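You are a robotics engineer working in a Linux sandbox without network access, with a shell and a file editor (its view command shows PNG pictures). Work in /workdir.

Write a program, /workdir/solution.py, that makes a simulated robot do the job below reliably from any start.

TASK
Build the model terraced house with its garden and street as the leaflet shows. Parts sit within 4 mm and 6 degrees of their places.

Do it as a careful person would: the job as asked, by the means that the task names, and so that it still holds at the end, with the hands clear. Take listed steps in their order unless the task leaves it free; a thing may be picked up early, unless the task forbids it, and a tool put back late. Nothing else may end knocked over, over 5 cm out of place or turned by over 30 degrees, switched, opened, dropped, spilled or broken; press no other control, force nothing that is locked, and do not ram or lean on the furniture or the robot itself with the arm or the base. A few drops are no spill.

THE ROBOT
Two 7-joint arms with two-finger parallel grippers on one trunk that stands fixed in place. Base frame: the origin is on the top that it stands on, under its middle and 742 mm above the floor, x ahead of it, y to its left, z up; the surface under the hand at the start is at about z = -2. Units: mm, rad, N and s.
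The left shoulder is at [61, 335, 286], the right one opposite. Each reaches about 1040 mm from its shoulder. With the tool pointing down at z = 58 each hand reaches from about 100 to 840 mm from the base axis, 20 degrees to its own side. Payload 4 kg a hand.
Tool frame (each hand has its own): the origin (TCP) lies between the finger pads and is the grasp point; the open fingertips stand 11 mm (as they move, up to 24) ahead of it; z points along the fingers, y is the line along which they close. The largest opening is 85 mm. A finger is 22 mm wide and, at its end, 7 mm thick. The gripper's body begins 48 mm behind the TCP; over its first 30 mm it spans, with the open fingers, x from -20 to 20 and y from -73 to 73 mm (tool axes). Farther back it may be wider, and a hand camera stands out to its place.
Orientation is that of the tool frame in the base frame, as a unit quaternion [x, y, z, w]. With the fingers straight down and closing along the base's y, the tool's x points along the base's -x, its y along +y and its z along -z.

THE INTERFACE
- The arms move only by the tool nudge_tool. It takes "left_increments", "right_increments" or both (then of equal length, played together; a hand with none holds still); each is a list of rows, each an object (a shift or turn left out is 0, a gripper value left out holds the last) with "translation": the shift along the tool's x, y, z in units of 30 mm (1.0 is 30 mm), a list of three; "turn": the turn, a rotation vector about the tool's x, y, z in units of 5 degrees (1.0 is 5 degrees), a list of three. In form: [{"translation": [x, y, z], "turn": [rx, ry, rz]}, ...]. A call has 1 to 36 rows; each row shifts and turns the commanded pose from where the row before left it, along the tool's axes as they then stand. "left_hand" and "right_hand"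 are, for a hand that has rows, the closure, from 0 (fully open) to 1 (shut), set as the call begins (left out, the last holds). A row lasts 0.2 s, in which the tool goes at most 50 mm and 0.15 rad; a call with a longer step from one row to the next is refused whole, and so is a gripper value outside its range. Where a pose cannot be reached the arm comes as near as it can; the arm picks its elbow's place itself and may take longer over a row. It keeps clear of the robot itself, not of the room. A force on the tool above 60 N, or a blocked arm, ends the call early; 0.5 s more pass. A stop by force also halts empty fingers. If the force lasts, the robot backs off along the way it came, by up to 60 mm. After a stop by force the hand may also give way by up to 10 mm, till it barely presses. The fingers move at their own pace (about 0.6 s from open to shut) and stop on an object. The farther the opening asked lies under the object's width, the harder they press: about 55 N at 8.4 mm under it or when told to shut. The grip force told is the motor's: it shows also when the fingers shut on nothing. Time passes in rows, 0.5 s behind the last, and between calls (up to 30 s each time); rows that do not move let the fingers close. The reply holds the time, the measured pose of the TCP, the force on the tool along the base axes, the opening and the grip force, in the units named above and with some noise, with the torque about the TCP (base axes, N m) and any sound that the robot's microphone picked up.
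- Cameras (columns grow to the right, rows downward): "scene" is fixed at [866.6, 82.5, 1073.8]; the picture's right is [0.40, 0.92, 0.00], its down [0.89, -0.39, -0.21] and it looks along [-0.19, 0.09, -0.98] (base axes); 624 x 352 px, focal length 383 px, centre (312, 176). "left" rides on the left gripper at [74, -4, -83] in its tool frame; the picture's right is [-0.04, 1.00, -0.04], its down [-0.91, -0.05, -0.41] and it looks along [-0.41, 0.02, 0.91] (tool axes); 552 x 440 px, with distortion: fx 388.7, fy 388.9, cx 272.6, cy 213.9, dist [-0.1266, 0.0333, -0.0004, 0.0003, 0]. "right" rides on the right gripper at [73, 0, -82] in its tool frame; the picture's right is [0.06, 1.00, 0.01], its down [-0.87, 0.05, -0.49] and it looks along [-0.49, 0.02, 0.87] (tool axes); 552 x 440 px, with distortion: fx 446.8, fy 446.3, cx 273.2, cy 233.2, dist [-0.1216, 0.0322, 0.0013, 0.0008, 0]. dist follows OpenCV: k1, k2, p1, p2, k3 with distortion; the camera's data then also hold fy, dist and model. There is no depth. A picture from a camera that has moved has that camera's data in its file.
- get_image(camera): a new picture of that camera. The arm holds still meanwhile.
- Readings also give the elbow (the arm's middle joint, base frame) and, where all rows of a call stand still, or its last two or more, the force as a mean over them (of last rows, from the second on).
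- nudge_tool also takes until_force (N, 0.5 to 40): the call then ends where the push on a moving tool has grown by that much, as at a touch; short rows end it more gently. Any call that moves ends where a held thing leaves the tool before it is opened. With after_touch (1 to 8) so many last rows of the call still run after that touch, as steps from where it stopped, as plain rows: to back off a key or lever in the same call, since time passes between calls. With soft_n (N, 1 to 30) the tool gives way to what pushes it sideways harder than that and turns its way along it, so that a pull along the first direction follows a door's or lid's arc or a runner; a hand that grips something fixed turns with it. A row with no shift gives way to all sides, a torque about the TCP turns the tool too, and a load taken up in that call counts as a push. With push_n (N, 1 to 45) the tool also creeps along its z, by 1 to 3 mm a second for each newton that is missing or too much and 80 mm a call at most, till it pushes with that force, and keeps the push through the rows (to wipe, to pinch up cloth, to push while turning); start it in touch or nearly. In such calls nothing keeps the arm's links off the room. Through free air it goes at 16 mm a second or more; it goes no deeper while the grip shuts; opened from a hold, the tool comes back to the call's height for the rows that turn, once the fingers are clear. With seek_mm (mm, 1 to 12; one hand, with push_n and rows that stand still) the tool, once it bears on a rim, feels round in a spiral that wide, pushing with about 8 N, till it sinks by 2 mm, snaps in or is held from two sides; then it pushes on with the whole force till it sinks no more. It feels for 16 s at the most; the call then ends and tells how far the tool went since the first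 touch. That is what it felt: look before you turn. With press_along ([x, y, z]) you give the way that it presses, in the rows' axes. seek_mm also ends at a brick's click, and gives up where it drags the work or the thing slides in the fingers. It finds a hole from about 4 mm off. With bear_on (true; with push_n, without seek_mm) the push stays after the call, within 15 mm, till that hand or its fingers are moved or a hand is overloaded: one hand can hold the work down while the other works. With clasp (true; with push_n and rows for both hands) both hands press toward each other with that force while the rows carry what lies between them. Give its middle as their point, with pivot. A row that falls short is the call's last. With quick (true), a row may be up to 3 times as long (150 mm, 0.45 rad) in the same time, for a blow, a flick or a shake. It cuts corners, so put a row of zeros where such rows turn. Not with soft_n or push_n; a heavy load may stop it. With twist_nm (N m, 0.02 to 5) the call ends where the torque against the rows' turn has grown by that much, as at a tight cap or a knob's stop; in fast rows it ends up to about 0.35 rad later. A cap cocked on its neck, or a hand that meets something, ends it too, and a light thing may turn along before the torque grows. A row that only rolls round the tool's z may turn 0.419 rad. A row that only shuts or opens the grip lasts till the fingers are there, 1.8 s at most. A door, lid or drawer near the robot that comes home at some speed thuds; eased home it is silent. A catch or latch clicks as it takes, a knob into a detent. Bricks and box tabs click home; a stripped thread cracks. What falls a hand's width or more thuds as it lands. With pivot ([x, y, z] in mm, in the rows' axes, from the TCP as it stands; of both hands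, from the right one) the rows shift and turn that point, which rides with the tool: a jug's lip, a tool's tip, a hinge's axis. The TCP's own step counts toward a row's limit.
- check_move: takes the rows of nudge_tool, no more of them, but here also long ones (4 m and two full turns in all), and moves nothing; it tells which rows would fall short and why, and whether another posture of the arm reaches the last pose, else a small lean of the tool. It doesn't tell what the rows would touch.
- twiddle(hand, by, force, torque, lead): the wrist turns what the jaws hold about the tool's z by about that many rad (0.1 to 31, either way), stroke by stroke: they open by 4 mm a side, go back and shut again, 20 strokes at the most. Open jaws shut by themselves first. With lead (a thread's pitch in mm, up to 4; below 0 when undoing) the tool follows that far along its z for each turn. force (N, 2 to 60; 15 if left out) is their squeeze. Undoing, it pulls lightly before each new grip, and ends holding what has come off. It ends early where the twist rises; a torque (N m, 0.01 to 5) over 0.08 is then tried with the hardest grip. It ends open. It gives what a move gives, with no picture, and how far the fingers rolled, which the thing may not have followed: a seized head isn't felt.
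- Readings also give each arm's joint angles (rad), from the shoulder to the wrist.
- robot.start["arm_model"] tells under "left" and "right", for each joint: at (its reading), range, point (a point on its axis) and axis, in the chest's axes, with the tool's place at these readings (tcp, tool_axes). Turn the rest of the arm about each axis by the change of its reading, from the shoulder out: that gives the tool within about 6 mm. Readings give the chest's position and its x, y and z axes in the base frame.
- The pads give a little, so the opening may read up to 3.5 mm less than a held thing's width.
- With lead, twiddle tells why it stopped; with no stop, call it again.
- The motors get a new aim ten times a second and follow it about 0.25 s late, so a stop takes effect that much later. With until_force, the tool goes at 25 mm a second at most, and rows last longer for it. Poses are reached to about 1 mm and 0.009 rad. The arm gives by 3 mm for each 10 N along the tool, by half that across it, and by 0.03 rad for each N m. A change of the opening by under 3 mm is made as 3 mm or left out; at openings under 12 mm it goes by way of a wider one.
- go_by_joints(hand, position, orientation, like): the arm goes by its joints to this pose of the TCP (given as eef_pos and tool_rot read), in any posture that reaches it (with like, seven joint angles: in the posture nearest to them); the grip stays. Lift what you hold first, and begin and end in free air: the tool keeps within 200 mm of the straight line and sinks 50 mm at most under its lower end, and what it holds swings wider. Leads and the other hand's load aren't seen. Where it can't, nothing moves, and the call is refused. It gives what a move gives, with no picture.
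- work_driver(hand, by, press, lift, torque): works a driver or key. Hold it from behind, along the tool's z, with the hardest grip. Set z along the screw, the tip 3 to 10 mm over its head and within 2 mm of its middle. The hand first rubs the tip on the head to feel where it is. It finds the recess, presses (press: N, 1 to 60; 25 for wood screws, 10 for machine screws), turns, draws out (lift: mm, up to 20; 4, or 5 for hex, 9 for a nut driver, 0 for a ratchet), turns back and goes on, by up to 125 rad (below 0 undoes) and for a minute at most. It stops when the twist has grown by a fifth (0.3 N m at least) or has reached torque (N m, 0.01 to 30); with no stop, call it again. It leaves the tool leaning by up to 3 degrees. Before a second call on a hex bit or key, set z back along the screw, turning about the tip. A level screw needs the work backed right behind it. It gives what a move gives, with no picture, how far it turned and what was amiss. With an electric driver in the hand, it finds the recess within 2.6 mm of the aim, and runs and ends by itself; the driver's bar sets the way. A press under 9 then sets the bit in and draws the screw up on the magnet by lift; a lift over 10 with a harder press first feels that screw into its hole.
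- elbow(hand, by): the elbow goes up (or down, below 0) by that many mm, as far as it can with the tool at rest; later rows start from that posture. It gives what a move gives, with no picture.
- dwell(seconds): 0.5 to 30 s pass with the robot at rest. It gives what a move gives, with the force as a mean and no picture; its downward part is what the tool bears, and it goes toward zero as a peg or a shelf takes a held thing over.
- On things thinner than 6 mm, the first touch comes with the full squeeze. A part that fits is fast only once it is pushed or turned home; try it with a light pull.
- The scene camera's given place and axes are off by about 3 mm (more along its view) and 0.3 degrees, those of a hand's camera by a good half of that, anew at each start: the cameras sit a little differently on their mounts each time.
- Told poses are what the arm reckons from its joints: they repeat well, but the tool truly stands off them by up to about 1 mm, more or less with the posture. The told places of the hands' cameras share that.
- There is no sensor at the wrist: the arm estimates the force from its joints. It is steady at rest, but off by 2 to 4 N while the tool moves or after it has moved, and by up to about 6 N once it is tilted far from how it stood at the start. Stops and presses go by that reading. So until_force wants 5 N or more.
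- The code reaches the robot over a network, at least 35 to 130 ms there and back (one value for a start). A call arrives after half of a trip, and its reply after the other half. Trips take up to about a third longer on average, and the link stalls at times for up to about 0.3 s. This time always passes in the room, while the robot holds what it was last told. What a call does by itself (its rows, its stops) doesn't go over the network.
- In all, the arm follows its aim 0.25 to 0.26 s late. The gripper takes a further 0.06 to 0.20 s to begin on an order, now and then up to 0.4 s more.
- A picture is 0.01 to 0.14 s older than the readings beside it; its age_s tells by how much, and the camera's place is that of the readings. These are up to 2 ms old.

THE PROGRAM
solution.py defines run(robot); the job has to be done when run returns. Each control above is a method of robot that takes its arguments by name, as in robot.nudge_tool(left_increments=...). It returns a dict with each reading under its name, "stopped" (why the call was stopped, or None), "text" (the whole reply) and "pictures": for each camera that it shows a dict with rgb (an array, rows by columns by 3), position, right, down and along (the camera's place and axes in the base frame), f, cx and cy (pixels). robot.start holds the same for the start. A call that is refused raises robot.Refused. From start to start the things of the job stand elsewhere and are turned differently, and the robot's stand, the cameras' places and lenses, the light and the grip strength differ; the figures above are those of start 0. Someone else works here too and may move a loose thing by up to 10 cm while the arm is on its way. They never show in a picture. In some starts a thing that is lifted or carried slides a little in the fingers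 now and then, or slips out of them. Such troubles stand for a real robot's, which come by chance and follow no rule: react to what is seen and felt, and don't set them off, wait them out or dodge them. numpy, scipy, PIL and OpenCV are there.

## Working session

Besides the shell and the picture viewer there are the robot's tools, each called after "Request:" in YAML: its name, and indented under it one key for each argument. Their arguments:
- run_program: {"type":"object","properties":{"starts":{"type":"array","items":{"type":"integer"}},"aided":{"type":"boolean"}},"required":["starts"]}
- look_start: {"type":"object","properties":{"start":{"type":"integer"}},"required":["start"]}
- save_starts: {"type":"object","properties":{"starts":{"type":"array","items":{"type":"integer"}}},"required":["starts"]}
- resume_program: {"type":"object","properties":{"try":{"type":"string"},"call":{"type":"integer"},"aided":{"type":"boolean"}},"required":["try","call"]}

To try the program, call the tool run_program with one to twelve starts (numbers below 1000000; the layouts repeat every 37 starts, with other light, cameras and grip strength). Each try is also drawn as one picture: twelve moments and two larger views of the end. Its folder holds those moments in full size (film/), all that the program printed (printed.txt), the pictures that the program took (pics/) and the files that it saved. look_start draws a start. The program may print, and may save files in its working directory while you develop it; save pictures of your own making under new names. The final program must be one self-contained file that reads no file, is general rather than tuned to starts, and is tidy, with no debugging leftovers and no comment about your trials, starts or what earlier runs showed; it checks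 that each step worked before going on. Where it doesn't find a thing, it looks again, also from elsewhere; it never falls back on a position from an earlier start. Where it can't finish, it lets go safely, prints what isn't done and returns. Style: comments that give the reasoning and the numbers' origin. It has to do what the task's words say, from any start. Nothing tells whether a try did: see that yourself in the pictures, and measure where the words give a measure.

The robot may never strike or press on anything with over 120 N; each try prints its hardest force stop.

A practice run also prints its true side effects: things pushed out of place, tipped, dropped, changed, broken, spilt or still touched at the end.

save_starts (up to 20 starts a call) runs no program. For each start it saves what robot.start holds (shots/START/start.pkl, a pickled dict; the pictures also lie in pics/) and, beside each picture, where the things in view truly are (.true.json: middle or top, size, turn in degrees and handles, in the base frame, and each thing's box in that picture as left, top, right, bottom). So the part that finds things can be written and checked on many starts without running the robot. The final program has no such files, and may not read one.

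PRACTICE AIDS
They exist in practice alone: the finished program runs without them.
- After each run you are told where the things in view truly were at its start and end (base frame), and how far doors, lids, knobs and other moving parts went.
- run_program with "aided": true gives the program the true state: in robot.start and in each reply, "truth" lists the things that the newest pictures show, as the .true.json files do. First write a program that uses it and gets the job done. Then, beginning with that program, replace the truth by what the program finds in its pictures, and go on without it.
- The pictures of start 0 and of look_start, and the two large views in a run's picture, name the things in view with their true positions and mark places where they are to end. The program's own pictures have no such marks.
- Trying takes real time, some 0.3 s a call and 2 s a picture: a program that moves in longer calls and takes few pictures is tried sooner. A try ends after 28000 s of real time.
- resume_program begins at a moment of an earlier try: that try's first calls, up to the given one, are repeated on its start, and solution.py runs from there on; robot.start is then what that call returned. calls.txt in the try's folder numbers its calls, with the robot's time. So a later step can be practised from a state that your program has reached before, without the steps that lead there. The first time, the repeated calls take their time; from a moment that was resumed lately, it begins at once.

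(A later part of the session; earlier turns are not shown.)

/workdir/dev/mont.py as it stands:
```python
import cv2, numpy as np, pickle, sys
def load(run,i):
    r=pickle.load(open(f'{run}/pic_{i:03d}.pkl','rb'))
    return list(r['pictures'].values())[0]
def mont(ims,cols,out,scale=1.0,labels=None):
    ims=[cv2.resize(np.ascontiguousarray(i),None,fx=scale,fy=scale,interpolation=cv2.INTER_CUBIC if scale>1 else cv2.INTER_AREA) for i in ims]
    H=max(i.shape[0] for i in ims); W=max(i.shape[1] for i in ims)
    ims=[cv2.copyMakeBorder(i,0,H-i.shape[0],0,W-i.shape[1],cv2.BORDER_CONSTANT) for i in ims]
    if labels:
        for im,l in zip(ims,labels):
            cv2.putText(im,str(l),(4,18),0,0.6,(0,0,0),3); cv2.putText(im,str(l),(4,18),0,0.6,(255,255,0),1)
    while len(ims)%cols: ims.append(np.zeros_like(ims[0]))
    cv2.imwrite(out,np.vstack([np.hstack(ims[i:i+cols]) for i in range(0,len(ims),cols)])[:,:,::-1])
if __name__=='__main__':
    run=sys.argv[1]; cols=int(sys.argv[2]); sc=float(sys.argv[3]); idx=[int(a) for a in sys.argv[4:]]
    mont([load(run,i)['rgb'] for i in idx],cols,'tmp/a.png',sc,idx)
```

```bash
cd /workdir && cat src/03_vision.py dev/lib.py dev/base.py dev/t_ik.py
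```

```text
# ---------------------------------------------------------------------------------------------
# Pictures, and fitting shapes to the edges in them
# ---------------------------------------------------------------------------------------------

class View:
    """One picture, freed of its distortion, with the camera's pose and the hands as they stood."""

    def __init__(self, picture, hands=()):
        rgb = np.asarray(picture["rgb"], np.uint8)
        self.pose = frame(picture["position"], picture["right"], picture["down"], picture["along"])
        self.hands = list(hands)
        border = 20 if "dist" in picture else 0          # room for the corners, which move outward
        self.f, self.centre = picture["f"], np.array([picture["cx"], picture["cy"]]) - 0.5 + border
        self.size = np.array(rgb.shape[1::-1]) + 2 * border
        lens = np.array([[self.f, 0, picture["cx"] - 0.5],
                         [0, picture.get("fy", self.f), picture["cy"] - 0.5], [0, 0, 1]])
        ideal = np.array([[self.f, 0, self.centre[0]], [0, self.f, self.centre[1]], [0, 0, 1]])
        u, v = cv2.initUndistortRectifyMap(lens, np.asarray(picture.get("dist", np.zeros(5)), float), None,
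                                           ideal, tuple(self.size), cv2.CV_32FC1)
        self.rgb = cv2.remap(rgb, u, v, cv2.INTER_CUBIC, borderMode=cv2.BORDER_REPLICATE)
        self.filled = (u > 2) & (v > 2) & (u < rgb.shape[1] - 3) & (v < rgb.shape[0] - 3)

    @property
    def eye(self):
        return self.pose[:3, 3]

    def project(self, points):
        """Pixels and depths of points."""
        local = (points - self.eye) @ self.pose[:3, :3]
        depth = local[..., 2]
        return local[..., :2] / np.maximum(depth, 1)[..., None] * self.f + self.centre, depth

    def covers(self, points):
        pixels, depth = self.project(points)
        u, v = np.clip(pixels.round().astype(int), 0, self.size - 1).T
        return (depth > 20) & (pixels > 1).all(-1) & (pixels < self.size - 2).all(-1) & self.filled[v, u]

    def shows(self, thing, points, others):
        """Which of these points of a thing (base frame) are in the picture and not hidden."""
        shown = self.covers(points)
        shown[shown] = in_sight(self.eye, points[shown], thing, [*others, *self.hands])
        return shown

    def outline(self, thing, others):
        """A thing's visible edge samples: base-frame points and the stretch each stands for."""
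        shape = thing.shape
        sight = apply(inv(thing.pose), self.eye) - shape.points
        first, second = ((shape.sides * sight[:, None]).sum(2) > 0).T
        drawn = np.where(shape.sharp, first | second, first ^ second)
        points, steps = apply(thing.pose, shape.points[drawn]), rotate(thing.pose, shape.steps[drawn])
        shown = self.shows(thing, points, others)
        return points[shown], steps[shown]

    def edge_lines(self, points, steps):
        """Edge samples in the picture: pixels, unit normals and lengths."""
        pixels = self.project(points)[0]
        along = self.project(points + steps)[0] - pixels
        return pixels, unit(along[:, ::-1] * (1, -1)), length(along)

    def nearest_edges(self, pixels, normals, reach):
        """Along each normal, the offset (px) and contrast of the likeliest edge within reach."""
        offsets = np.arange(-reach - 1.5, reach + 1.6, 0.5)
        image, profile = self.rgb.astype(np.float32), 0
        for aside in (-2, -1, 0, 1, 2):                  # averaging along the edge quiets the grain
            at = (pixels + aside * normals[:, ::-1] * (1, -1))[:, None] + offsets[:, None] * normals[:, None]
            profile = profile + cv2.remap(image, at.astype(np.float32), None, cv2.INTER_CUBIC,
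                                          borderMode=cv2.BORDER_REPLICATE) / 5
        slope = length(profile[:, 3:] - profile[:, :-3]) / 1.5
        before, here, after = slope[:, :-2], slope[:, 1:-1], slope[:, 2:]
        offsets = (offsets[3:] + offsets[:-3])[1:-1] / 2
        merit = np.sqrt(here) * ((here >= before) & (here > after)) * np.exp(-0.5 * (offsets / reach) ** 2)
        pick = np.arange(len(pixels)), merit.argmax(1)
        before, here, after = before[pick], here[pick], after[pick]
        between = 0.25 * (before - after) / np.minimum(before - 2 * here + after, -1e-6)
        return offsets[pick[1]] + np.clip(between, -0.25, 0.25), here * (merit[pick] > 0)


def in_sight(eye, points, thing, others):
    """Which points of a thing can be seen from the eye, past the thing itself and the others."""
    seen = np.ones(len(points), bool)
    reach, rays = length(points - eye), unit(points - eye)
    for other in [thing] + [other for other in others if other is not thing]:
        along = np.clip(rays @ (other.middle - eye), 0, reach)
        near = seen & (length(eye + rays * along[:, None] - other.middle) < other.shape.radius + 3)
        if near.any():
            into = inv(other.pose)
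            swell, spare = (-0.25, 0.0) if other is thing else (1.0, 6.0)
            seen[near] = ~other.shape.blocks(apply(into, eye), apply(into, points[near]), swell, spare)
    return seen


class Play:
    """A doubt shared by the poses of some things or views: they may shift and turn together.

    The spreads (mm, degrees; one number or three) are along and about the axes of `axes`.
    """

    def __init__(self, members, axes, shift, turn, growth=0.0):
        self.members, self.axes = members, axes.copy()
        self.spread = np.r_[np.ones(3) * shift, np.ones(3) * turn * DEG, growth]
        self.taken = np.zeros(7)                         # in units of the spread

    def rates(self, points, gradients):
        """How edges at these points move in the picture with each freedom."""
        arms, gradients = apply(inv(self.axes), points), gradients @ self.axes[:3, :3]
        return np.column_stack([gradients, np.cross(arms, gradients), (arms * gradients).sum(1)]) * self.spread

    def take(self, step):
        self.taken += step
        step = step * self.spread
        change = self.axes @ pose(step[:3], step[3:6]) @ np.diag([*[1 + step[6]] * 3, 1]) @ inv(self.axes)
        for member in self.members:
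            member.pose = change @ member.pose


def fit(things, views, plays, others=(), reaches=(5, 4, 3, 2, 2, 1.5, 1.5), focus=None):
    """Moves things and views, within their plays, till the things' edges lie on the pictures'.

    Robust least squares, with the search for edges narrowed round by round. Edges far from
    `focus` count less, so that what is measured there does not hang on distant features.
    """
    for reach in reaches:
        rows, misses, weights = [], [], []
        for view, thing in itertools.product(views, things):
            points, steps = view.outline(thing, [*things, *others])
            if len(points) < 4:
                continue
            pixels, normals, lengths = view.edge_lines(points, steps)
            miss, contrast = view.nearest_edges(pixels, normals, reach)
            slant = -((pixels - view.centre) * normals).sum(1) / view.f
            gradients = rotate(view.pose, np.column_stack([normals, slant])) * view.f
            gradients /= view.project(points)[1][:, None]
            rows.append(np.hstack([
                play.rates(points, gradients) * sign if sign else np.zeros((len(points), 7))
                for play in plays for sign in [(thing in play.members) - (view in play.members)]]))
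            misses.append(miss)
            # One reading for each 4 px of edge, good to half a pixel where the contrast is fair.
            weight = np.minimum(lengths / 4, 1) * contrast ** 2 / (contrast ** 2 + 15 ** 2) / 0.5 ** 2
            if focus is not None:
                weight /= 1 + (length(points[:, None] - focus).min(1) / 45) ** 2
            weights.append(weight)
        if not rows:
            return
        rows, misses, weights = np.vstack(rows), np.concatenate(misses), np.concatenate(weights)
        taken, step = np.concatenate([play.taken for play in plays]), np.zeros(rows.shape[1])
        for _ in range(4):
            trust = weights / (1 + ((misses - rows @ step) / (0.4 * reach)) ** 2) ** 2
            step = np.linalg.solve(rows.T @ (rows * trust[:, None]) + np.eye(len(step)),
                                   rows.T @ (trust * misses) - taken)
        for play, part in zip(plays, step.reshape(-1, 7)):
            play.take(part)

import glob, pickle, sys, time
for _f in sorted(glob.glob('/workdir/src/*.py')): exec(compile(open(_f).read(),_f,'exec'))
from mont import mont
np.set_printoptions(precision=2,suppress=True,linewidth=160)
def oldview(run,i,start,width=85.2):
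    r=pickle.load(open(f'/workdir/runs/{run}/pic_{i:03d}.pkl','rb')); h,p=list(r['pictures'].items())[0]
    s=pickle.load(open(f'/workdir/shots/{start}/start.pkl','rb'))
    v=View(p); v.camera=h; v.truth=r.get('truth')
    if h!='scene':
        T=pose(s[h+'_eef_pos'],Rotation.from_quat(s[h+'_tool_rot']).as_rotvec())
        v.mount=inv(T)@View(s['pictures'][h]).pose
        v.tool=v.pose@inv(v.mount); v.hands=[Thing('hand',hand_shape(width),v.tool)]
    return v
def overlay(v,things,others=(),zoom=2,crop=None,size=None):
    P=[]
    for t in things:
        pts,st=v.outline(t,[*things,*others]); P.append(v.project(pts)[0])
    P=np.vstack(P); lo=np.zeros(2); hi=v.size
    if crop is not None:
        Q=P if crop is True else v.project(apply(crop.pose,crop.shape.corners))[0]
        if len(Q):
            c=(Q.min(0)+Q.max(0))/2; r=min((Q.max(0)-Q.min(0)).max()/2+12,300); lo=c-r; hi=c+r
            if size: zoom=size/(2*r)
    M=np.array([[zoom,0,-lo[0]*zoom],[0,zoom,-lo[1]*zoom]])
    im=cv2.warpAffine(v.rgb,M,tuple(np.round((hi-lo)*zoom).astype(int)),flags=cv2.INTER_CUBIC)
    for p in (P-lo)*zoom: cv2.circle(im,tuple(np.round(p*16).astype(int)),14,(0,255,255),-1,cv2.LINE_AA,4)
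    return im
import numpy as np, pickle, time
from scipy.spatial.transform import Rotation as Rot
def down(yaw_deg, tilt_deg=0.0):
    """tool pointing down; yaw 0: camera on the robot's side. tilt: about tool y"""
    R0=np.array([[-1,0,0],[0,1,0],[0,0,-1.]])
    return Rot.from_euler('z',yaw_deg,degrees=True).as_matrix()@R0@Rot.from_euler('y',tilt_deg,degrees=True).as_matrix()
class Bot:
    def __init__(s,robot):
        s.r=robot; s.last=robot.start; s.n=0
    def pose(s,h): return np.array(s.last[h+'_eef_pos'],float), Rot.from_quat(s.last[h+'_tool_rot']).as_matrix()
    def rows(s,p0,R0,p1,R1,step=40,astep=0.14):
        rv=Rot.from_matrix(R0.T@R1).as_rotvec()
        n=int(max(1,np.ceil(np.linalg.norm(p1-p0)/step),np.ceil(np.linalg.norm(rv)/astep)))
        out=[]
        for i in range(n):
            Ri=R0@Rot.from_rotvec(rv*i/n).as_matrix()
            out.append({'translation':(Ri.T@(p1-p0)/n/30).tolist(),'turn':(np.degrees(rv/n)/5).tolist()})
        return out
    def move(s,h,p,R=None,hand=None,step=40,**kw):
        p0,R0=s.pose(h)
        if R is None: R=R0
        rows=s.rows(p0,R0,np.array(p,float),R,step)
        for i in range(0,len(rows),36):
            a={h+'_increments':rows[i:i+36]}
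            if hand is not None: a[h+'_hand']=hand
            s.last=s.r.nudge_tool(**a,**kw)
            if s.last['stopped']: print('STOP',s.last['stopped']); break
        q,Q=s.pose(h)
        log(h,'to',np.round(p,1),'err',np.round(q-p,1),np.round(np.degrees(Rot.from_matrix(Q@R.T).as_rotvec()),2),'t',s.last['time_s'],'q',s.last[h+'_joint angles'],'F',s.last[h+'_ft_force'], list(s.last.get('pictures',{}).keys()))
        return s.last
    def pic(s,c):
        r=s.r.get_image(camera=c)
        pickle.dump(r,open(f'pic_{s.n:03d}.pkl','wb')); s.n+=1
        return r
def mount(robot,h):
    s=robot.start; p=s['pictures'][h]
    R=Rot.from_quat(s[h+'_tool_rot']).as_matrix()
    return R.T@(p['position']-np.array(s[h+'_eef_pos'])), R.T@p['along']
def look(b,h,target,R,dist):
    c,a=mount(b.r,h)
    b.move(h,np.array(target,float)-R@(c+a*dist),R)
    return b.pic(h)
def log(*a):
    with open('log.txt','a') as f: print(*a,file=f)
from base import *
d=pickle.load(open('../shots/0/start.pkl','rb'))
def fk(m,q):
    R=np.eye(3); t=np.array([0,0,285.8]); P=[];A=[]
    for p,a,dq in zip(np.array(m['point']),np.array(m['axis']),q-np.array(m['at'])):
        P.append(R@p+t); A.append(R@a)
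        Q=Rot.from_rotvec(a*dq).as_matrix(); t=t+R@(p-Q@p); R=R@Q
    return R@m['tcp']+t, R@np.array(m['tool_axes']).T, np.array(P), np.array(A)
def sim(m,q,p1,R1):
    p0,R0,_,_=fk(m,q); rv=Rot.from_matrix(R0.T@R1).as_rotvec()
    for s in np.linspace(0,1,15)[1:]:
        pt=p0+(p1-p0)*s; Rt=R0@Rot.from_rotvec(rv*s).as_matrix()
        for it in range(4):
            p,R,P,A=fk(m,q); J=np.vstack([np.cross(A,p-P).T/1000,A.T])
            e=np.r_[(pt-p)/1000,Rot.from_matrix(Rt@R.T).as_rotvec()]
            q=q+J.T@np.linalg.solve(J@J.T+1e-5*np.eye(6),e)
    return q
m=d['arm_model']['right']; q=np.array(m['at'])
for p,R,obs in [([400,-30,330],down(-90),[0.857,0.346,0.202,1.367,-0.072,1.44,0.915]),([400,-30,330],down(-187),[1.072,0.36,0.522,1.379,-0.175,1.447,-0.681]),
  ([423.6,-10.9,339],down(-187,-15),[0.838,0.585,0.471,1.023,-0.393,1.808,-0.572]),([256.8,-99.5,251.1],down(-187,-25),[0.937,0.293,0.461,1.829,-0.374,1.431,-0.469]),([281.8,106,251.1],down(-187,-25),[1.07,0.648,0.37,1.248,-0.546,1.597,-0.785]),
  ([298.7,-104.4,182.3],down(-187,-25),[0.822,0.466,0.436,1.834,-0.417,1.306,-0.316]),([323.7,101.1,182.3],down(-187,-25),[1.009,0.768,0.377,1.257,-0.567,1.506,-0.674])]:
    q=sim(m,q,np.array(p,float),R); print(np.round(q,3),np.round(q-obs,3),np.round(fk(m,np.array(obs))[0]-p,1))
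m=d['arm_model']['left']; q=np.array([-0.124,0.372,0.621,1.382,-0.216,1.457,-2.403])
for p,R,obs in [([450.9,410.9,218.2],down(0,15),[0.192,0.518,0.564,1.567,-0.183,1.379,-2.74]),([456.1,482.8,156.7],down(-100,-25),[-0.56,0.641,0.056,1.564,-0.354,1.279,-0.62]),([471.3,626.9,107.5],down(-100,-25),[-0.737,0.916,0.086,1.168,-0.307,1.438,-0.504]),([492.4,603.2,107.5],down(-170,-25),[-0.503,0.976,-0.044,1.033,0.164,1.55,0.265])]:
    q=sim(m,q,np.array(p,float),R); print(np.round(q,3),np.round(q-obs,3),np.round(fk(m,np.array(obs))[0]-p,1))
```

View /workdir/start0/pics/000_scene.png

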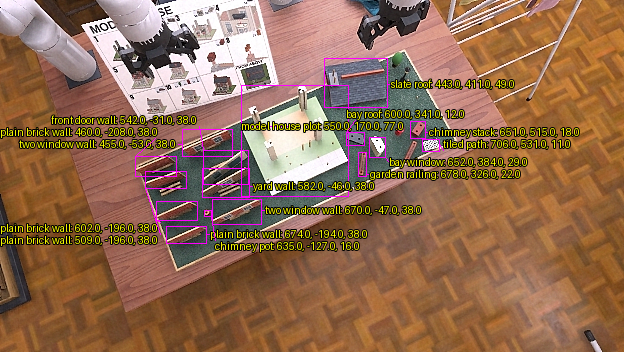

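```bash
cd /workdir && cat dev/mont.py dev/e4.py dev/m1.py; python3 dev/mont.py 007_start0 4 0.9 1 2 3 4 5 6 7 8 9 10 11 12
```

```text
import cv2, numpy as np, pickle, sys
def load(run,i):
    r=pickle.load(open(f'{run}/pic_{i:03d}.pkl','rb'))
    return list(r['pictures'].values())[0]
def mont(ims,cols,out,scale=1.0,labels=None):
    ims=[cv2.resize(np.ascontiguousarray(i),None,fx=scale,fy=scale,interpolation=cv2.INTER_CUBIC if scale>1 else cv2.INTER_AREA) for i in ims]
    H=max(i.shape[0] for i in ims); W=max(i.shape[1] for i in ims)
    ims=[cv2.copyMakeBorder(i,0,H-i.shape[0],0,W-i.shape[1],cv2.BORDER_CONSTANT) for i in ims]
    if labels:
        for im,l in zip(ims,labels):
            cv2.putText(im,str(l),(4,18),0,0.6,(0,0,0),3); cv2.putText(im,str(l),(4,18),0,0.6,(255,255,0),1)
    while len(ims)%cols: ims.append(np.zeros_like(ims[0]))
    cv2.imwrite(out,np.vstack([np.hstack(ims[i:i+cols]) for i in range(0,len(ims),cols)])[:,:,::-1])
if __name__=='__main__':
    run=sys.argv[1]; cols=int(sys.argv[2]); sc=float(sys.argv[3]); idx=[int(a) for a in sys.argv[4:]]
    mont([load(run,i)['rgb'] for i in idx],cols,'tmp/a.png',sc,idx)
def run(robot):
    b=Bot(robot); t0=time.time()
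    T=robot.start['truth']; x0,y0,_=T[0]['centre']; z0=T[0]['foot_top_z'][0]
    yawn={'left':0,'right':0}
    def go(h,p,yaw,tilt=0,**k):
        p0,_=b.pose(h); n=int(abs(yaw-yawn[h])//120)+1
        for i in range(1,n+1):
            b.move(h,p0+(np.array(p)-p0)*i/n,down(yawn[h]+(yaw-yawn[h])*i/n,tilt),**k)
        yawn[h]=yaw
    def camat(h,c,yaw,tilt):
        m,_=mount(robot,h); go(h,np.array(c)-down(yaw,tilt)@m,yaw,tilt); b.pic(h)
    go('left',[420,y0+400,290],-180)
    go('right',[420,y0-130,300],-180,-15); b.pic('right')
    for dx,dy in ((-60,-50),(-60,-190),(-60,-330),(120,-330),(120,-190),(120,-50)):
        camat('right',[x0+dx,y0+dy,340],-180,20)
    go('right',[420,y0-300,260],-180)
    for dx,dy in ((-60,410),(-60,260),(-60,110),(120,110),(120,260),(120,410)):
        camat('left',[x0+dx,y0+dy,340],-180,20)
    go('left',[400,y0+400,260],-180)
    def truth(name,near):
        c=[t for t in b.last.get('truth',[]) if t['name']==name]
        return min(c,key=lambda t:np.linalg.norm(np.array(t['centre'][:2])-near[:2])) if c else None
    def st(tag,h,name):
        p,_=b.pose(h); t=truth(name,p)
        log('##',name,tag,b.last['time_s'],'w',b.last[h+'_width'],b.last[h+'_grasp_force'],'F',b.last[h+'_ft_force'],b.last['stopped'],t and (np.round(t['centre']-p,1).tolist(),t['yaw'],t['tilt']))
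    T=b.pic('scene')['truth']
    for t in T[1:]:
        name=t['name']; c=np.array(t['centre']); wall='wall' in name
        h='right' if c[1]<y0-60 else 'left'
        if wall and any('wall' in o['name'] and o is not t and abs(o['centre'][1]-c[1])<60 and abs(o['centre'][0]-c[0])<33 for o in T): continue
        if name in('garden railing','tiled path') or (name=='chimney pot' and c[1]<y0+120) or (not wall and abs(c[1]-y0)<150): continue
        sh=np.array([61,335 if h=='left' else -335]); az=np.degrees(np.arctan2(*(c[:2]-sh)[::-1]))
        w=4 if wall else 6 if name=='slate roof' else min(t['size'][:2])
        yaw=t['yaw']+(90 if t['size'][0]<t['size'][1] else 0)
        yaw=(yaw-(az-180)+90)%180-90+az-180
        z=t['foot_top_z'][1]+24-min(15,t['size'][2]*0.7)
        if name=='slate roof': z=t['foot_top_z'][0]+66+24-10
        if t['tilt']: continue
        hi=np.r_[sh+(c[:2]-sh)*min(1,600/np.linalg.norm(c[:2]-sh)),215]
        go(h,hi,yaw,hand=1-(w+11)/85.2)
        go(h,[c[0],c[1],z+45],yaw); st('above',h,name)
        t2=truth(name,c)
        if t2 and np.linalg.norm(np.array(t2['centre'])-c)>2:
            log('## MOVED',name,c,t2['centre']); go(h,hi,yaw); continue
        go(h,[c[0],c[1],z+20],yaw)
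        go(h,[c[0],c[1],z],yaw,until_force=8); st('down',h,name)
        if b.last['stopped']: go(h,[c[0],c[1],z+80],yaw); go(h,hi,yaw); continue
        b.last=robot.nudge_tool(**{h+'_increments':[{}],h+'_hand':1.0}); st('shut',h,name)
        ok=True
        for tag,p in (('lift',[c[0],c[1],z+80]),('hi',hi),('carry',hi+[-100,0,20]),('back',hi),('low',[c[0],c[1],z+80]),('low2',[c[0],c[1],z+18])):
            go(h,p,yaw); st(tag,h,name)
            if tag=='lift' and name in ('yard wall','slate roof','bay window','chimney stack'): 
                b.pic(h); b.pic('scene')
            if b.last['stopped'] or b.last[h+'_width']<0.5:
                log('## LOST',b.last['text']); ok=False; b.pic(h); log(b.pic('scene')['truth']); break
        if ok:
            go(h,[c[0],c[1],z],yaw,until_force=8); st('put',h,name)
            b.last=robot.nudge_tool(**{h+'_increments':[{}],h+'_hand':1-(w+11)/85.2})
            go(h,[c[0],c[1],z+80],yaw)
        go(h,hi,yaw)
        if not wall and h=='right' or name=='plain brick wall': go('right',[420,y0-300,230],yawn['right'])
    print('real',time.time()-t0)
from lib import *
V=[oldview('005_start0',i,0) for i in (0,1,2,3,4,5,6,7,9,10,14,15,16,20,24,26)]+[oldview('007_start0',i,0) for i in (1,6,8,9,10,11)]
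s=0.992
plot=Thing('plot',model('plot',s),pose((550,170,16),(0,0,92*DEG)))
t=time.time()
for v in V: fit([plot],[v],[Play([v],v.pose,2,0.25)],reaches=(8,6,4,3,2,2))
print(time.time()-t)
def pieces(name,T,groups):
    M=MODELS[name]; out=[]
    for g in groups:
        sol=[M['solids'][i] for i in g]; c=np.vstack([a for a,_ in sol]); c=(c.min(0)+c.max(0))/2
        th=Thing(str(g),Shape([(a-c,col) for a,col in sol],scale=s),T@pose(c*s)); th.c=c; out.append(th)
    return out
P=pieces('plot',plot.pose,[[0]]+[[1+k,5+k,9+k,13+k] for k in range(4)]+[[i] for i in range(17,28)])
plays=[Play([v],v.pose,1,0.15) for v in V]+[Play([p],p.pose,2,0,0.03) for p in P[1:]]
fit(P,V,plays,reaches=(5,4,3,3,2,2,1.5,1.5,1.5))
for p in P: print(p.name,p.c,apply(inv(plot.pose),p.pose[:3,3])/s,round(length(p.pose[:3,0]),3))
mont([overlay(V[i],P,zoom=1.6) for i in (0,5,8,9)],2,'/workdir/tmp/a.png')Traceback (most recent call last):
  File "/workdir/dev/mont.py", line 16, in <module>
    mont([load(run,i)['rgb'] for i in idx],cols,'tmp/a.png',sc,idx)
          ~~~~^^^^^^^
  File "/workdir/dev/mont.py", line 3, in load
    r=pickle.load(open(f'{run}/pic_{i:03d}.pkl','rb'))
                  ~~~~^^^^^^^^^^^^^^^^^^^^^^^^^^^^^^^
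FileNotFoundError: [Errno 2] No such file or directory: '007_start0/pic_001.pkl'
```

View /workdir/tmp/a.png

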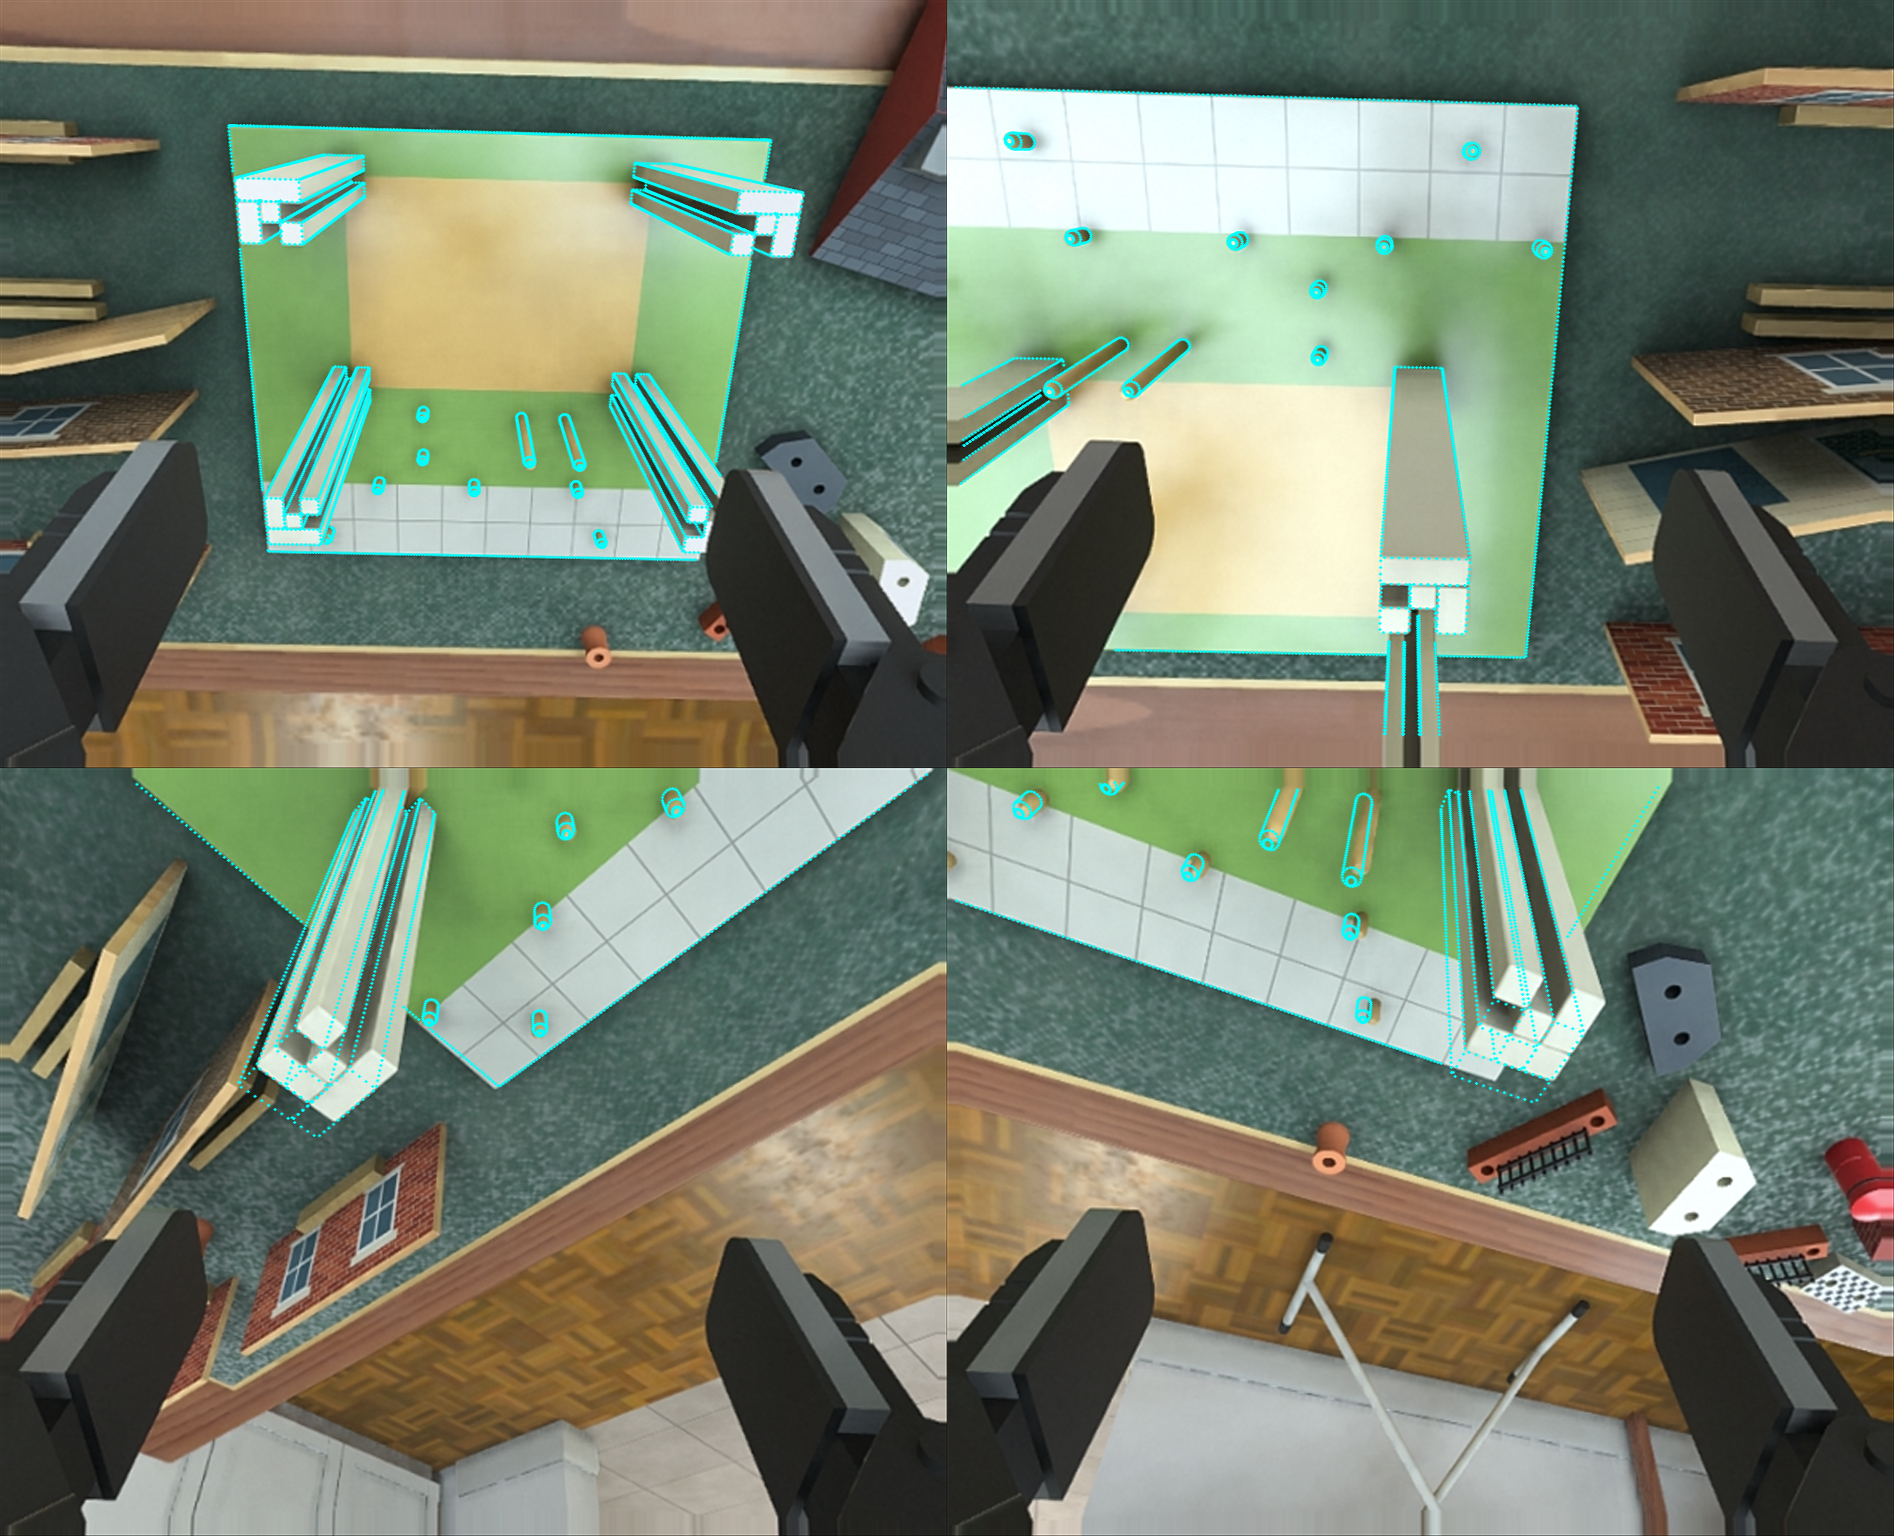

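```bash
cd /workdir && python3 dev/mont.py runs/007_start0 4 0.85 1 2 3 4 5 6 7 8 9 10 11 12; sed -i 's/^POST_TOP, WALL_HEIGHT = .*/POST_TOP, WALL_HEIGHT = 132.0, 65.0/; s/^BAY, PATH = .*/BAY, PATH = (27.0, -25.5), (-34.0, -36.0)/; s/^RAILINGS = .*/RAILINGS = ((-84.0, -64.0), (20.0, -64.0))/; s/^TREE, PILLAR_BOX, LAMP = .*/TREE, PILLAR_BOX, LAMP = (102.0, -45.0), (-85.0, -95.0), (62.0, -94.0)/; s/^SHORT_PEG, LONG_PEG = .*/SHORT_PEG, LONG_PEG = 12.0, 56.0/' src/02_shapes.py
```

```text
(no output)
```

View /workdir/tmp/a.png

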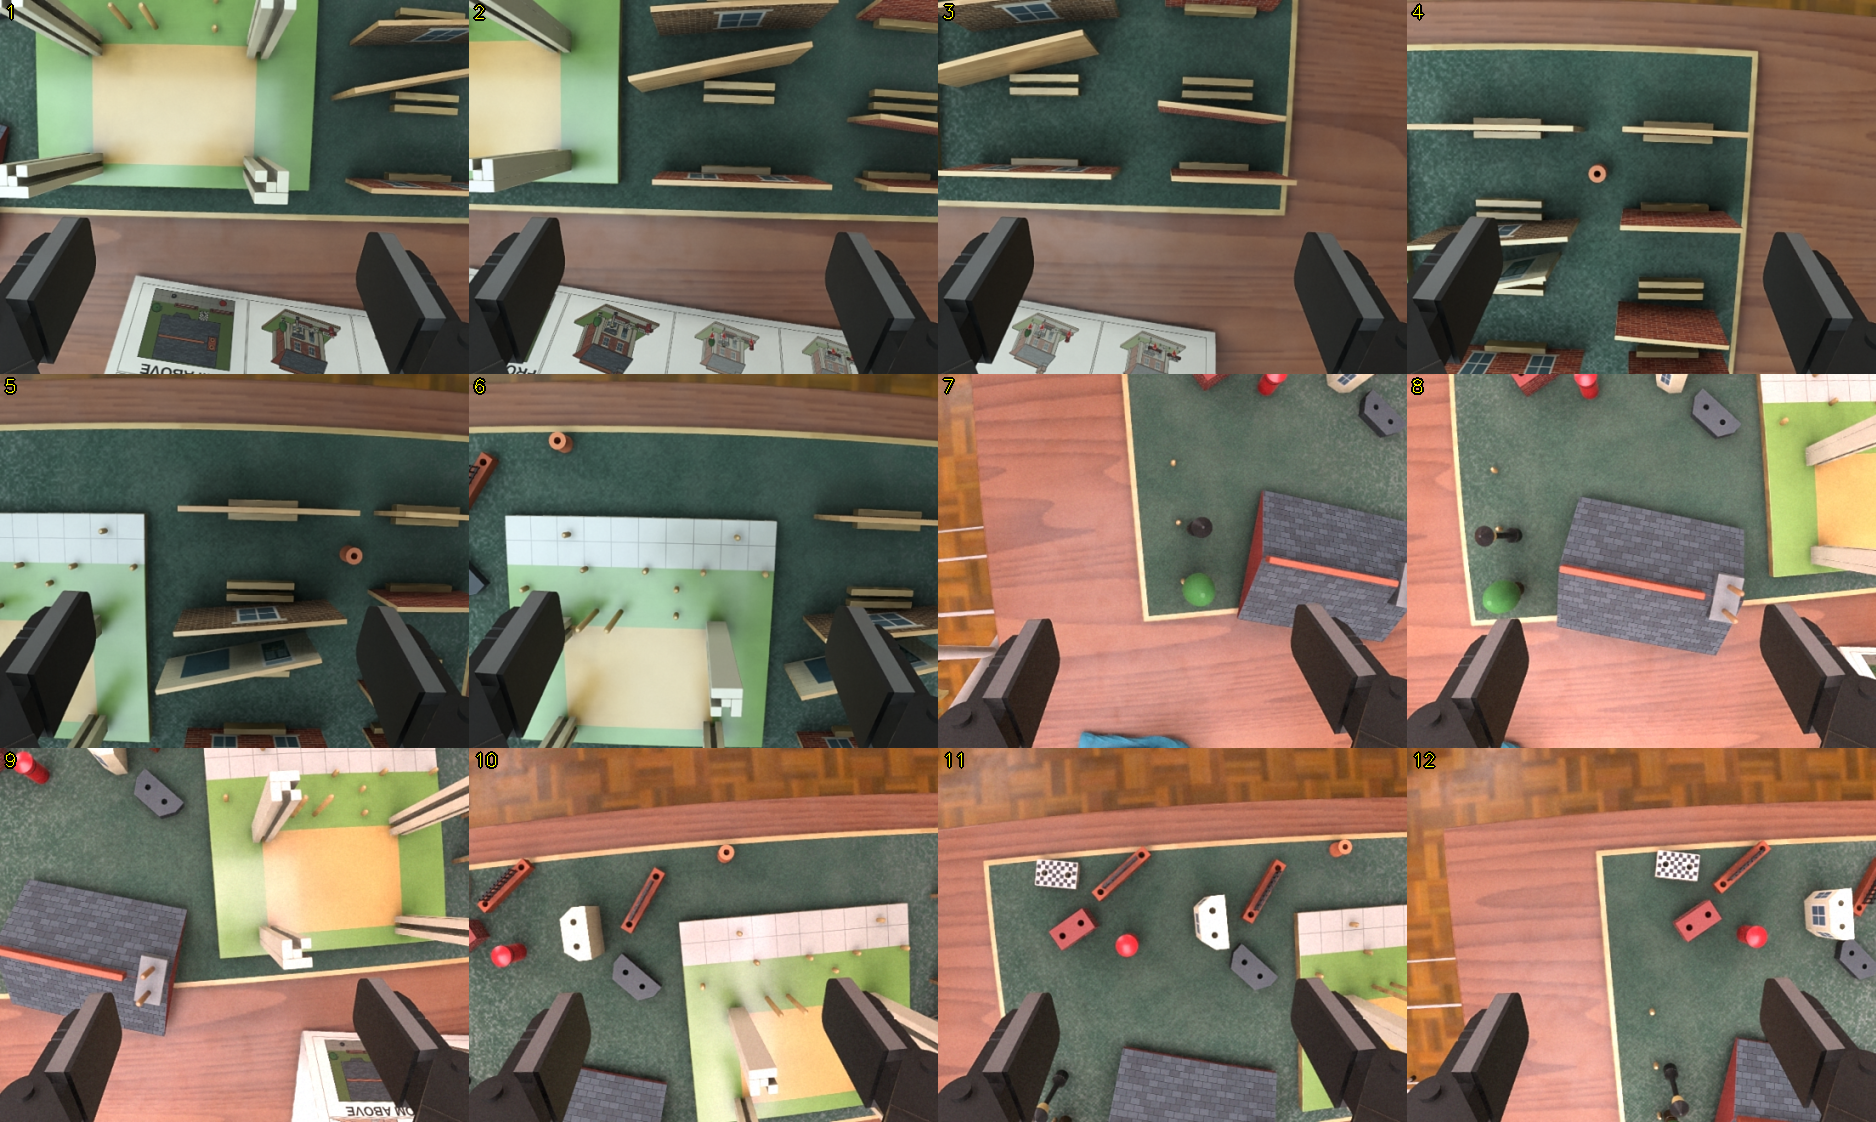

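```bash
cd /workdir && python3 - <<'E'
import pickle
r=pickle.load(open('runs/007_start0/pic_013.pkl','rb'))
for t in r['truth']: print(t)
s=pickle.load(open('shots/0/start.pkl','rb'))
print([k for k in s]); print(s['arm_model']['left'])
E
cat dev/e3.py | head -40; cut -c1-170 runs/006_start0/log.txt | tail -42
```

```text
{'name': 'model house plot', 'centre': [550.0, 170.0, 77.0], 'size': [238.0, 218.0, 142.0], 'yaw': 92.0, 'tilt': 0, 'foot_top_z': [6.0, 148.0]}
{'name': 'yard wall', 'centre': [582.0, -46.0, 38.0], 'size': [132.0, 4.0, 65.0], 'yaw': -83.0, 'tilt': 0, 'foot_top_z': [6.0, 71.0]}
{'name': 'front door wall', 'centre': [542.0, -31.0, 38.0], 'size': [132.0, 4.0, 65.0], 'yaw': 104.0, 'tilt': 0, 'foot_top_z': [6.0, 71.0]}
{'name': 'two window wall', 'centre': [455.0, -53.0, 38.0], 'size': [132.0, 4.0, 65.0], 'yaw': -88.0, 'tilt': 0, 'foot_top_z': [6.0, 71.0]}
{'name': 'two window wall', 'centre': [670.0, -47.0, 38.0], 'size': [132.0, 4.0, 65.0], 'yaw': 92.0, 'tilt': 0, 'foot_top_z': [6.0, 71.0]}
{'name': 'plain brick wall', 'centre': [602.0, -196.0, 38.0], 'size': [92.0, 4.0, 65.0], 'yaw': -88.0, 'tilt': 0, 'foot_top_z': [6.0, 71.0]}
{'name': 'plain brick wall', 'centre': [674.0, -194.0, 38.0], 'size': [92.0, 4.0, 65.0], 'yaw': 91.0, 'tilt': 0, 'foot_top_z': [6.0, 71.0]}
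{'name': 'plain brick wall', 'centre': [460.0, -208.0, 38.0], 'size': [92.0, 4.0, 65.0], 'yaw': -89.0, 'tilt': 0, 'foot_top_z': [6.0, 71.0]}
{'name': 'plain brick wall', 'centre': [509.0, -196.0, 38.0], 'size': [92.0, 4.0, 65.0], 'yaw': -93.0, 'tilt': 0, 'foot_top_z': [6.0, 71.0]}
{'name': 'bay window', 'centre': [652.0, 384.0, 29.0], 'size': [48.0, 24.0, 46.0], 'yaw': -177.0, 'tilt': 0, 'foot_top_z': [6.0, 52.0]}
{'name': 'bay roof', 'centre': [600.0, 341.0, 12.0], 'size': [52.0, 26.0, 11.0], 'yaw': -134.0, 'tilt': 0, 'foot_top_z': [6.0, 17.0]}
{'name': 'slate roof', 'centre': [443.0, 411.0, 49.0], 'size': [165.0, 131.0, 86.0], 'yaw': 76.0, 'tilt': 0, 'foot_top_z': [6.0, 93.0]}
{'name': 'chimney stack', 'centre': [651.0, 515.0, 18.0], 'size': [22.0, 40.0, 24.0], 'yaw': -149.0, 'tilt': 0, 'foot_top_z': [6.0, 30.0]}
{'name': 'chimney pot', 'centre': [635.0, -127.0, 16.0], 'size': [14.0, 14.0, 19.0], 'yaw': 169.0, 'tilt': 0, 'foot_top_z': [6.0, 25.0]}
{'name': 'chimney pot', 'centre': [720.0, 243.0, 16.0], 'size': [14.0, 14.0, 19.0], 'yaw': -144.0, 'tilt': 0, 'foot_top_z': [6.0, 25.0]}
{'name': 'tiled path', 'centre': [706.0, 531.0, 11.0], 'size': [26.0, 42.0, 10.0], 'yaw': 171.0, 'tilt': 0, 'foot_top_z': [6.0, 16.0]}
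['stopped', 'text', 'time_s', 'left_eef_pos', 'left_tool_rot', 'left_ft_force', 'left_moment', 'left_width', 'left_grasp_force', 'left_joint angles', 'left_elbow', 'right_eef_pos', 'right_tool_rot', 'right_ft_force', 'right_moment', 'right_width', 'right_grasp_force', 'right_joint angles', 'right_elbow', 'chest position', 'chest axes', 'pictures', 'arm_model']
{'at': [0.15935, 0.35273, 0.5613, 1.41529, -0.1871, 1.42716, -2.74052], 'range': [[-3.05433, 3.05433], [-2.19911, 2.19911], [-3.05433, 3.05433], [0.03491, 2.53073], [-3.05433, 3.05433], [-2.04204, 2.04204], [-3.05433, 3.05433]], 'point': [[60.0, 330.0, -128.3], [60.9, 335.3, 0.0], [133.6, 330.1, 197.5], [207.7, 312.7, 393.7], [399.9, 387.4, 362.6], [496.5, 428.1, 347.4], [496.5, 427.9, 180.0]], 'axis': [[0.0, 0.0, -1.0], [0.1587, 0.9873, 0.0], [0.3411, -0.0548, 0.9384], [-0.3589, 0.9151, 0.1839], [0.9112, 0.3862, -0.1435], [-0.3903, 0.9207, -0.0002], [-0.0002, -0.0003, -1.0]], 'slides': [False, False, False, False, False, False, False], 'tcp': [496.5, 427.9, 37.9], 'tool_axes': [[-1.0, 0.0002, 0.0002], [0.0002, 1.0, -0.0003], [-0.0002, -0.0003, -1.0]]}
def run(robot):
    b=Bot(robot)
    h='right'
    def show(tag):
        p,R=b.pose(h); log(tag,p,np.round(np.degrees(Rot.from_matrix(R@down(-90).T).as_rotvec()),2),b.last[h+'_ft_force'],b.last[h+'_width'],b.last[h+'_grasp_force'],b.last['time_s'],b.last['stopped'])
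    def n(rows,**k):
        b.last=robot.nudge_tool(right_increments=rows,**k)
    b.move(h,[500,-50,260],down(-90)); show('at')
    for i in range(2): n([{}]); show('zero')
    for d in (0.3,0.3,0.3,0.3,-0.3,-0.3,-0.3,-0.3,-0.3,1,-1,3,-3):
        n([{'translation':[d/30,0,0]}]); show(f'x{d}')
    for d in (0.3,0.3,0.3,-0.3,-0.3,-0.3,1,-1):
        n([{'translation':[0,d/30,0]}]); show(f'y{d}')
    for d in (0.2,0.2,0.2,-0.2,-0.2,-0.2):
        n([{'turn':[0,0,d/5]}]); show(f'rz{d}')
    for i in range(5):
        n([{'translation':[0,0,2/30]}]*2,until_force=6); show('down4')
    n([{'translation':[0,0,5/30]}]*12,until_force=6); show('down60')
    n([{}]*3); show('rest'); log(b.last['text'])
    # hand's portrait
    b.move(h,[500,-50,300],down(-90))
    t=time.time()
    q=b.last['right_joint angles']; q=list(q); q[2]=0; q[4]=0
    b.last=robot.go_by_joints(hand='right',position=[500,-50,330],orientation=Rot.from_matrix(down(-90)).as_quat().tolist(),like=q); log(q,b.last['text'],time.time()-t)
    b.move('left',[497,400,330],down(-90))
    b.move('left',[500,190,330],down(-90,-66))
    b.pic('left')
    for c in (0.25,0.5,0.75,0.85,0.9,1.0):
        n([{}],right_hand=c); show(f'c{c}')
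        if c in (0.5,1.0): b.pic('left'); b.pic('right')
    for yaw in (0,-90,-270):
        q=list(b.last['right_joint angles']); q[6]=2.2+np.radians(yaw)
        t=time.time()
        b.last=robot.go_by_joints(hand='right',position=[500,-50,330],orientation=Rot.from_matrix(down(yaw)).as_quat().tolist(),like=q); log(q,b.last['right_joint angles'],b.last['right_eef_pos'],b.last['time_s'],time.time()-t)
        if yaw==0: b.pic('left')
    n([{}],right_hand=0.0); show('open'); b.pic('left')
    r=robot.check_move(right_increments=[{'translation':[0,20,0]}]); log(r)
right_mean force: [-0.77, 0.44, -0.44]
right_moment: [-0.08, -0.25, 0.19]
right_width: 85.2
right_grasp_force: 0.0
right_joint angles: [0.716, 0.611, 0.255, 1.436, -0.162, 1.114, 1.14]
right_elbow: [247.0, -175.2, 629.0]
right joints allow a turn about the tool's z of: [4.887, -2.793]
chest position: [-0.0, 0.2, 285.8]
chest axes: [[1.0, 0.0, 0.0], [0.0, 1.0, 0.0], [0.0, 0.0, 1.0]]
right to [500 -50 300] err [-0.1  0.6  0.6] [0.16 0.   0.08] t 39.0 q [0.703, 0.524, 0.248, 1.185, -0.124, 1.447, 1.1] F [-0.9, -2.6, -0.5] []
[0.703, 0.524, 0, 1.185, 0, 1.447, 1.1] time_s: 40.4
left_eef_pos: [496.5, 427.8, 323.8]
left_tool_rot: [0.0, 1.0, 0.0, 0.0]
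left_ft_force: [-0.3, 0.1, -0.2]
left_moment: [0.02, 0.01, 0.0]
left_width: 85.2
left_grasp_force: 0.0
left_joint angles: [0.159, 0.353, 0.562, 1.415, -0.187, 1.428, -2.74]
left_elbow: [208.1, 312.9, 679.9]
right_eef_pos: [500.4, -49.8, 329.4]
right_tool_rot: [0.707, 0.707, -0.001, -0.001]
right_ft_force: [-1.9, 0.1, -3.3]
right_moment: [-0.11, -0.28, -0.16]
right_width: 85.2
right_grasp_force: 0.1
right_joint angles: [0.588, 0.517, 0.047, 1.096, -0.024, 1.532, 1.025]
right_elbow: [235.9, -219.1, 652.0]
chest position: [-0.0, 0.2, 285.8]
chest axes: [[1.0, 0.0, 0.0], [0.0, 1.0, 0.0], [0.0, 0.0, 1.0]] 0.954657793045044
left to [497 400 330] err [-0.5  0.2 -0.7] [0.08 0.24 0.16] t 43.5 q [0.017, 0.321, 0.257, 1.407, -0.079, 1.429, -1.335] F [-0.5, -0.6, 0.9] []
left to [500 190 330] err [ 0.1 -0.2  0.9] [-0.12 -0.14  0.09] t 45.9 q [-0.302, 0.532, 0.021, 1.696, -1.059, 1.557, -0.845] F [0.0, -0.6, 1.8] []
c0.25 [499.9 -49.6 329.6] [-0.    0.16  0.08] [-1.4, 0.8, -2.7] 63.9 0.0 47.3 None
c0.5 [499.9 -49.6 329.6] [-0.    0.16  0.08] [-1.5, 0.7, -2.7] 42.5 0.0 48.5 None
c0.75 [499.9 -49.6 329.6] [-0.    0.16  0.08] [-1.4, 0.7, -2.8] 21.1 0.0 49.9 None
c0.85 [499.9 -49.6 329.6] [-0.    0.16  0.08] [-1.4, 0.7, -2.7] 13.3 0.0 51.0 None
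c0.9 [499.9 -49.6 329.6] [-0.    0.16  0.08] [-1.4, 0.7, -2.8] 8.4 0.0 52.0 None
c1.0 [499.9 -49.6 329.6] [-0.    0.16  0.08] [-1.5, 0.7, -2.7] 0.0 44.2 53.2 None
[0.59, 0.515, 0.047, 1.096, -0.024, 1.532, np.float64(2.2)] [0.445, 0.529, -0.225, 1.091, 0.113, 1.534, 2.499] [500.0, -50.1, 329.5] 58.7 4.22853946685791
[0.445, 0.529, -0.225, 1.091, 0.113, 1.534, np.float64(0.6292036732051036)] [0.344, 0.555, -0.431, 1.08, 0.223, 1.553, 0.853] [499.8, -50.0, 330.2] 64.5 4.475142240524292
[0.344, 0.555, -0.431, 1.08, 0.223, 1.553, np.float64(-2.5123889803846895)] [0.307, 0.565, -0.51, 1.08, 0.267, 1.555, -2.318] [500.2, -49.9, 330.0] 74.4 7.760260820388794
open [500.2 -49.9 329.7] [   0.     -0.25 -179.84] [-2.4, 0.2, -3.2] 85.2 0.0 75.9 None
{'stopped': None, 'text': "right hand would fall short: row 1 (row 1: the arm would meet the robot's body; short by 57.0 mm and 0.0 rad; no clear posture reaches the last
```

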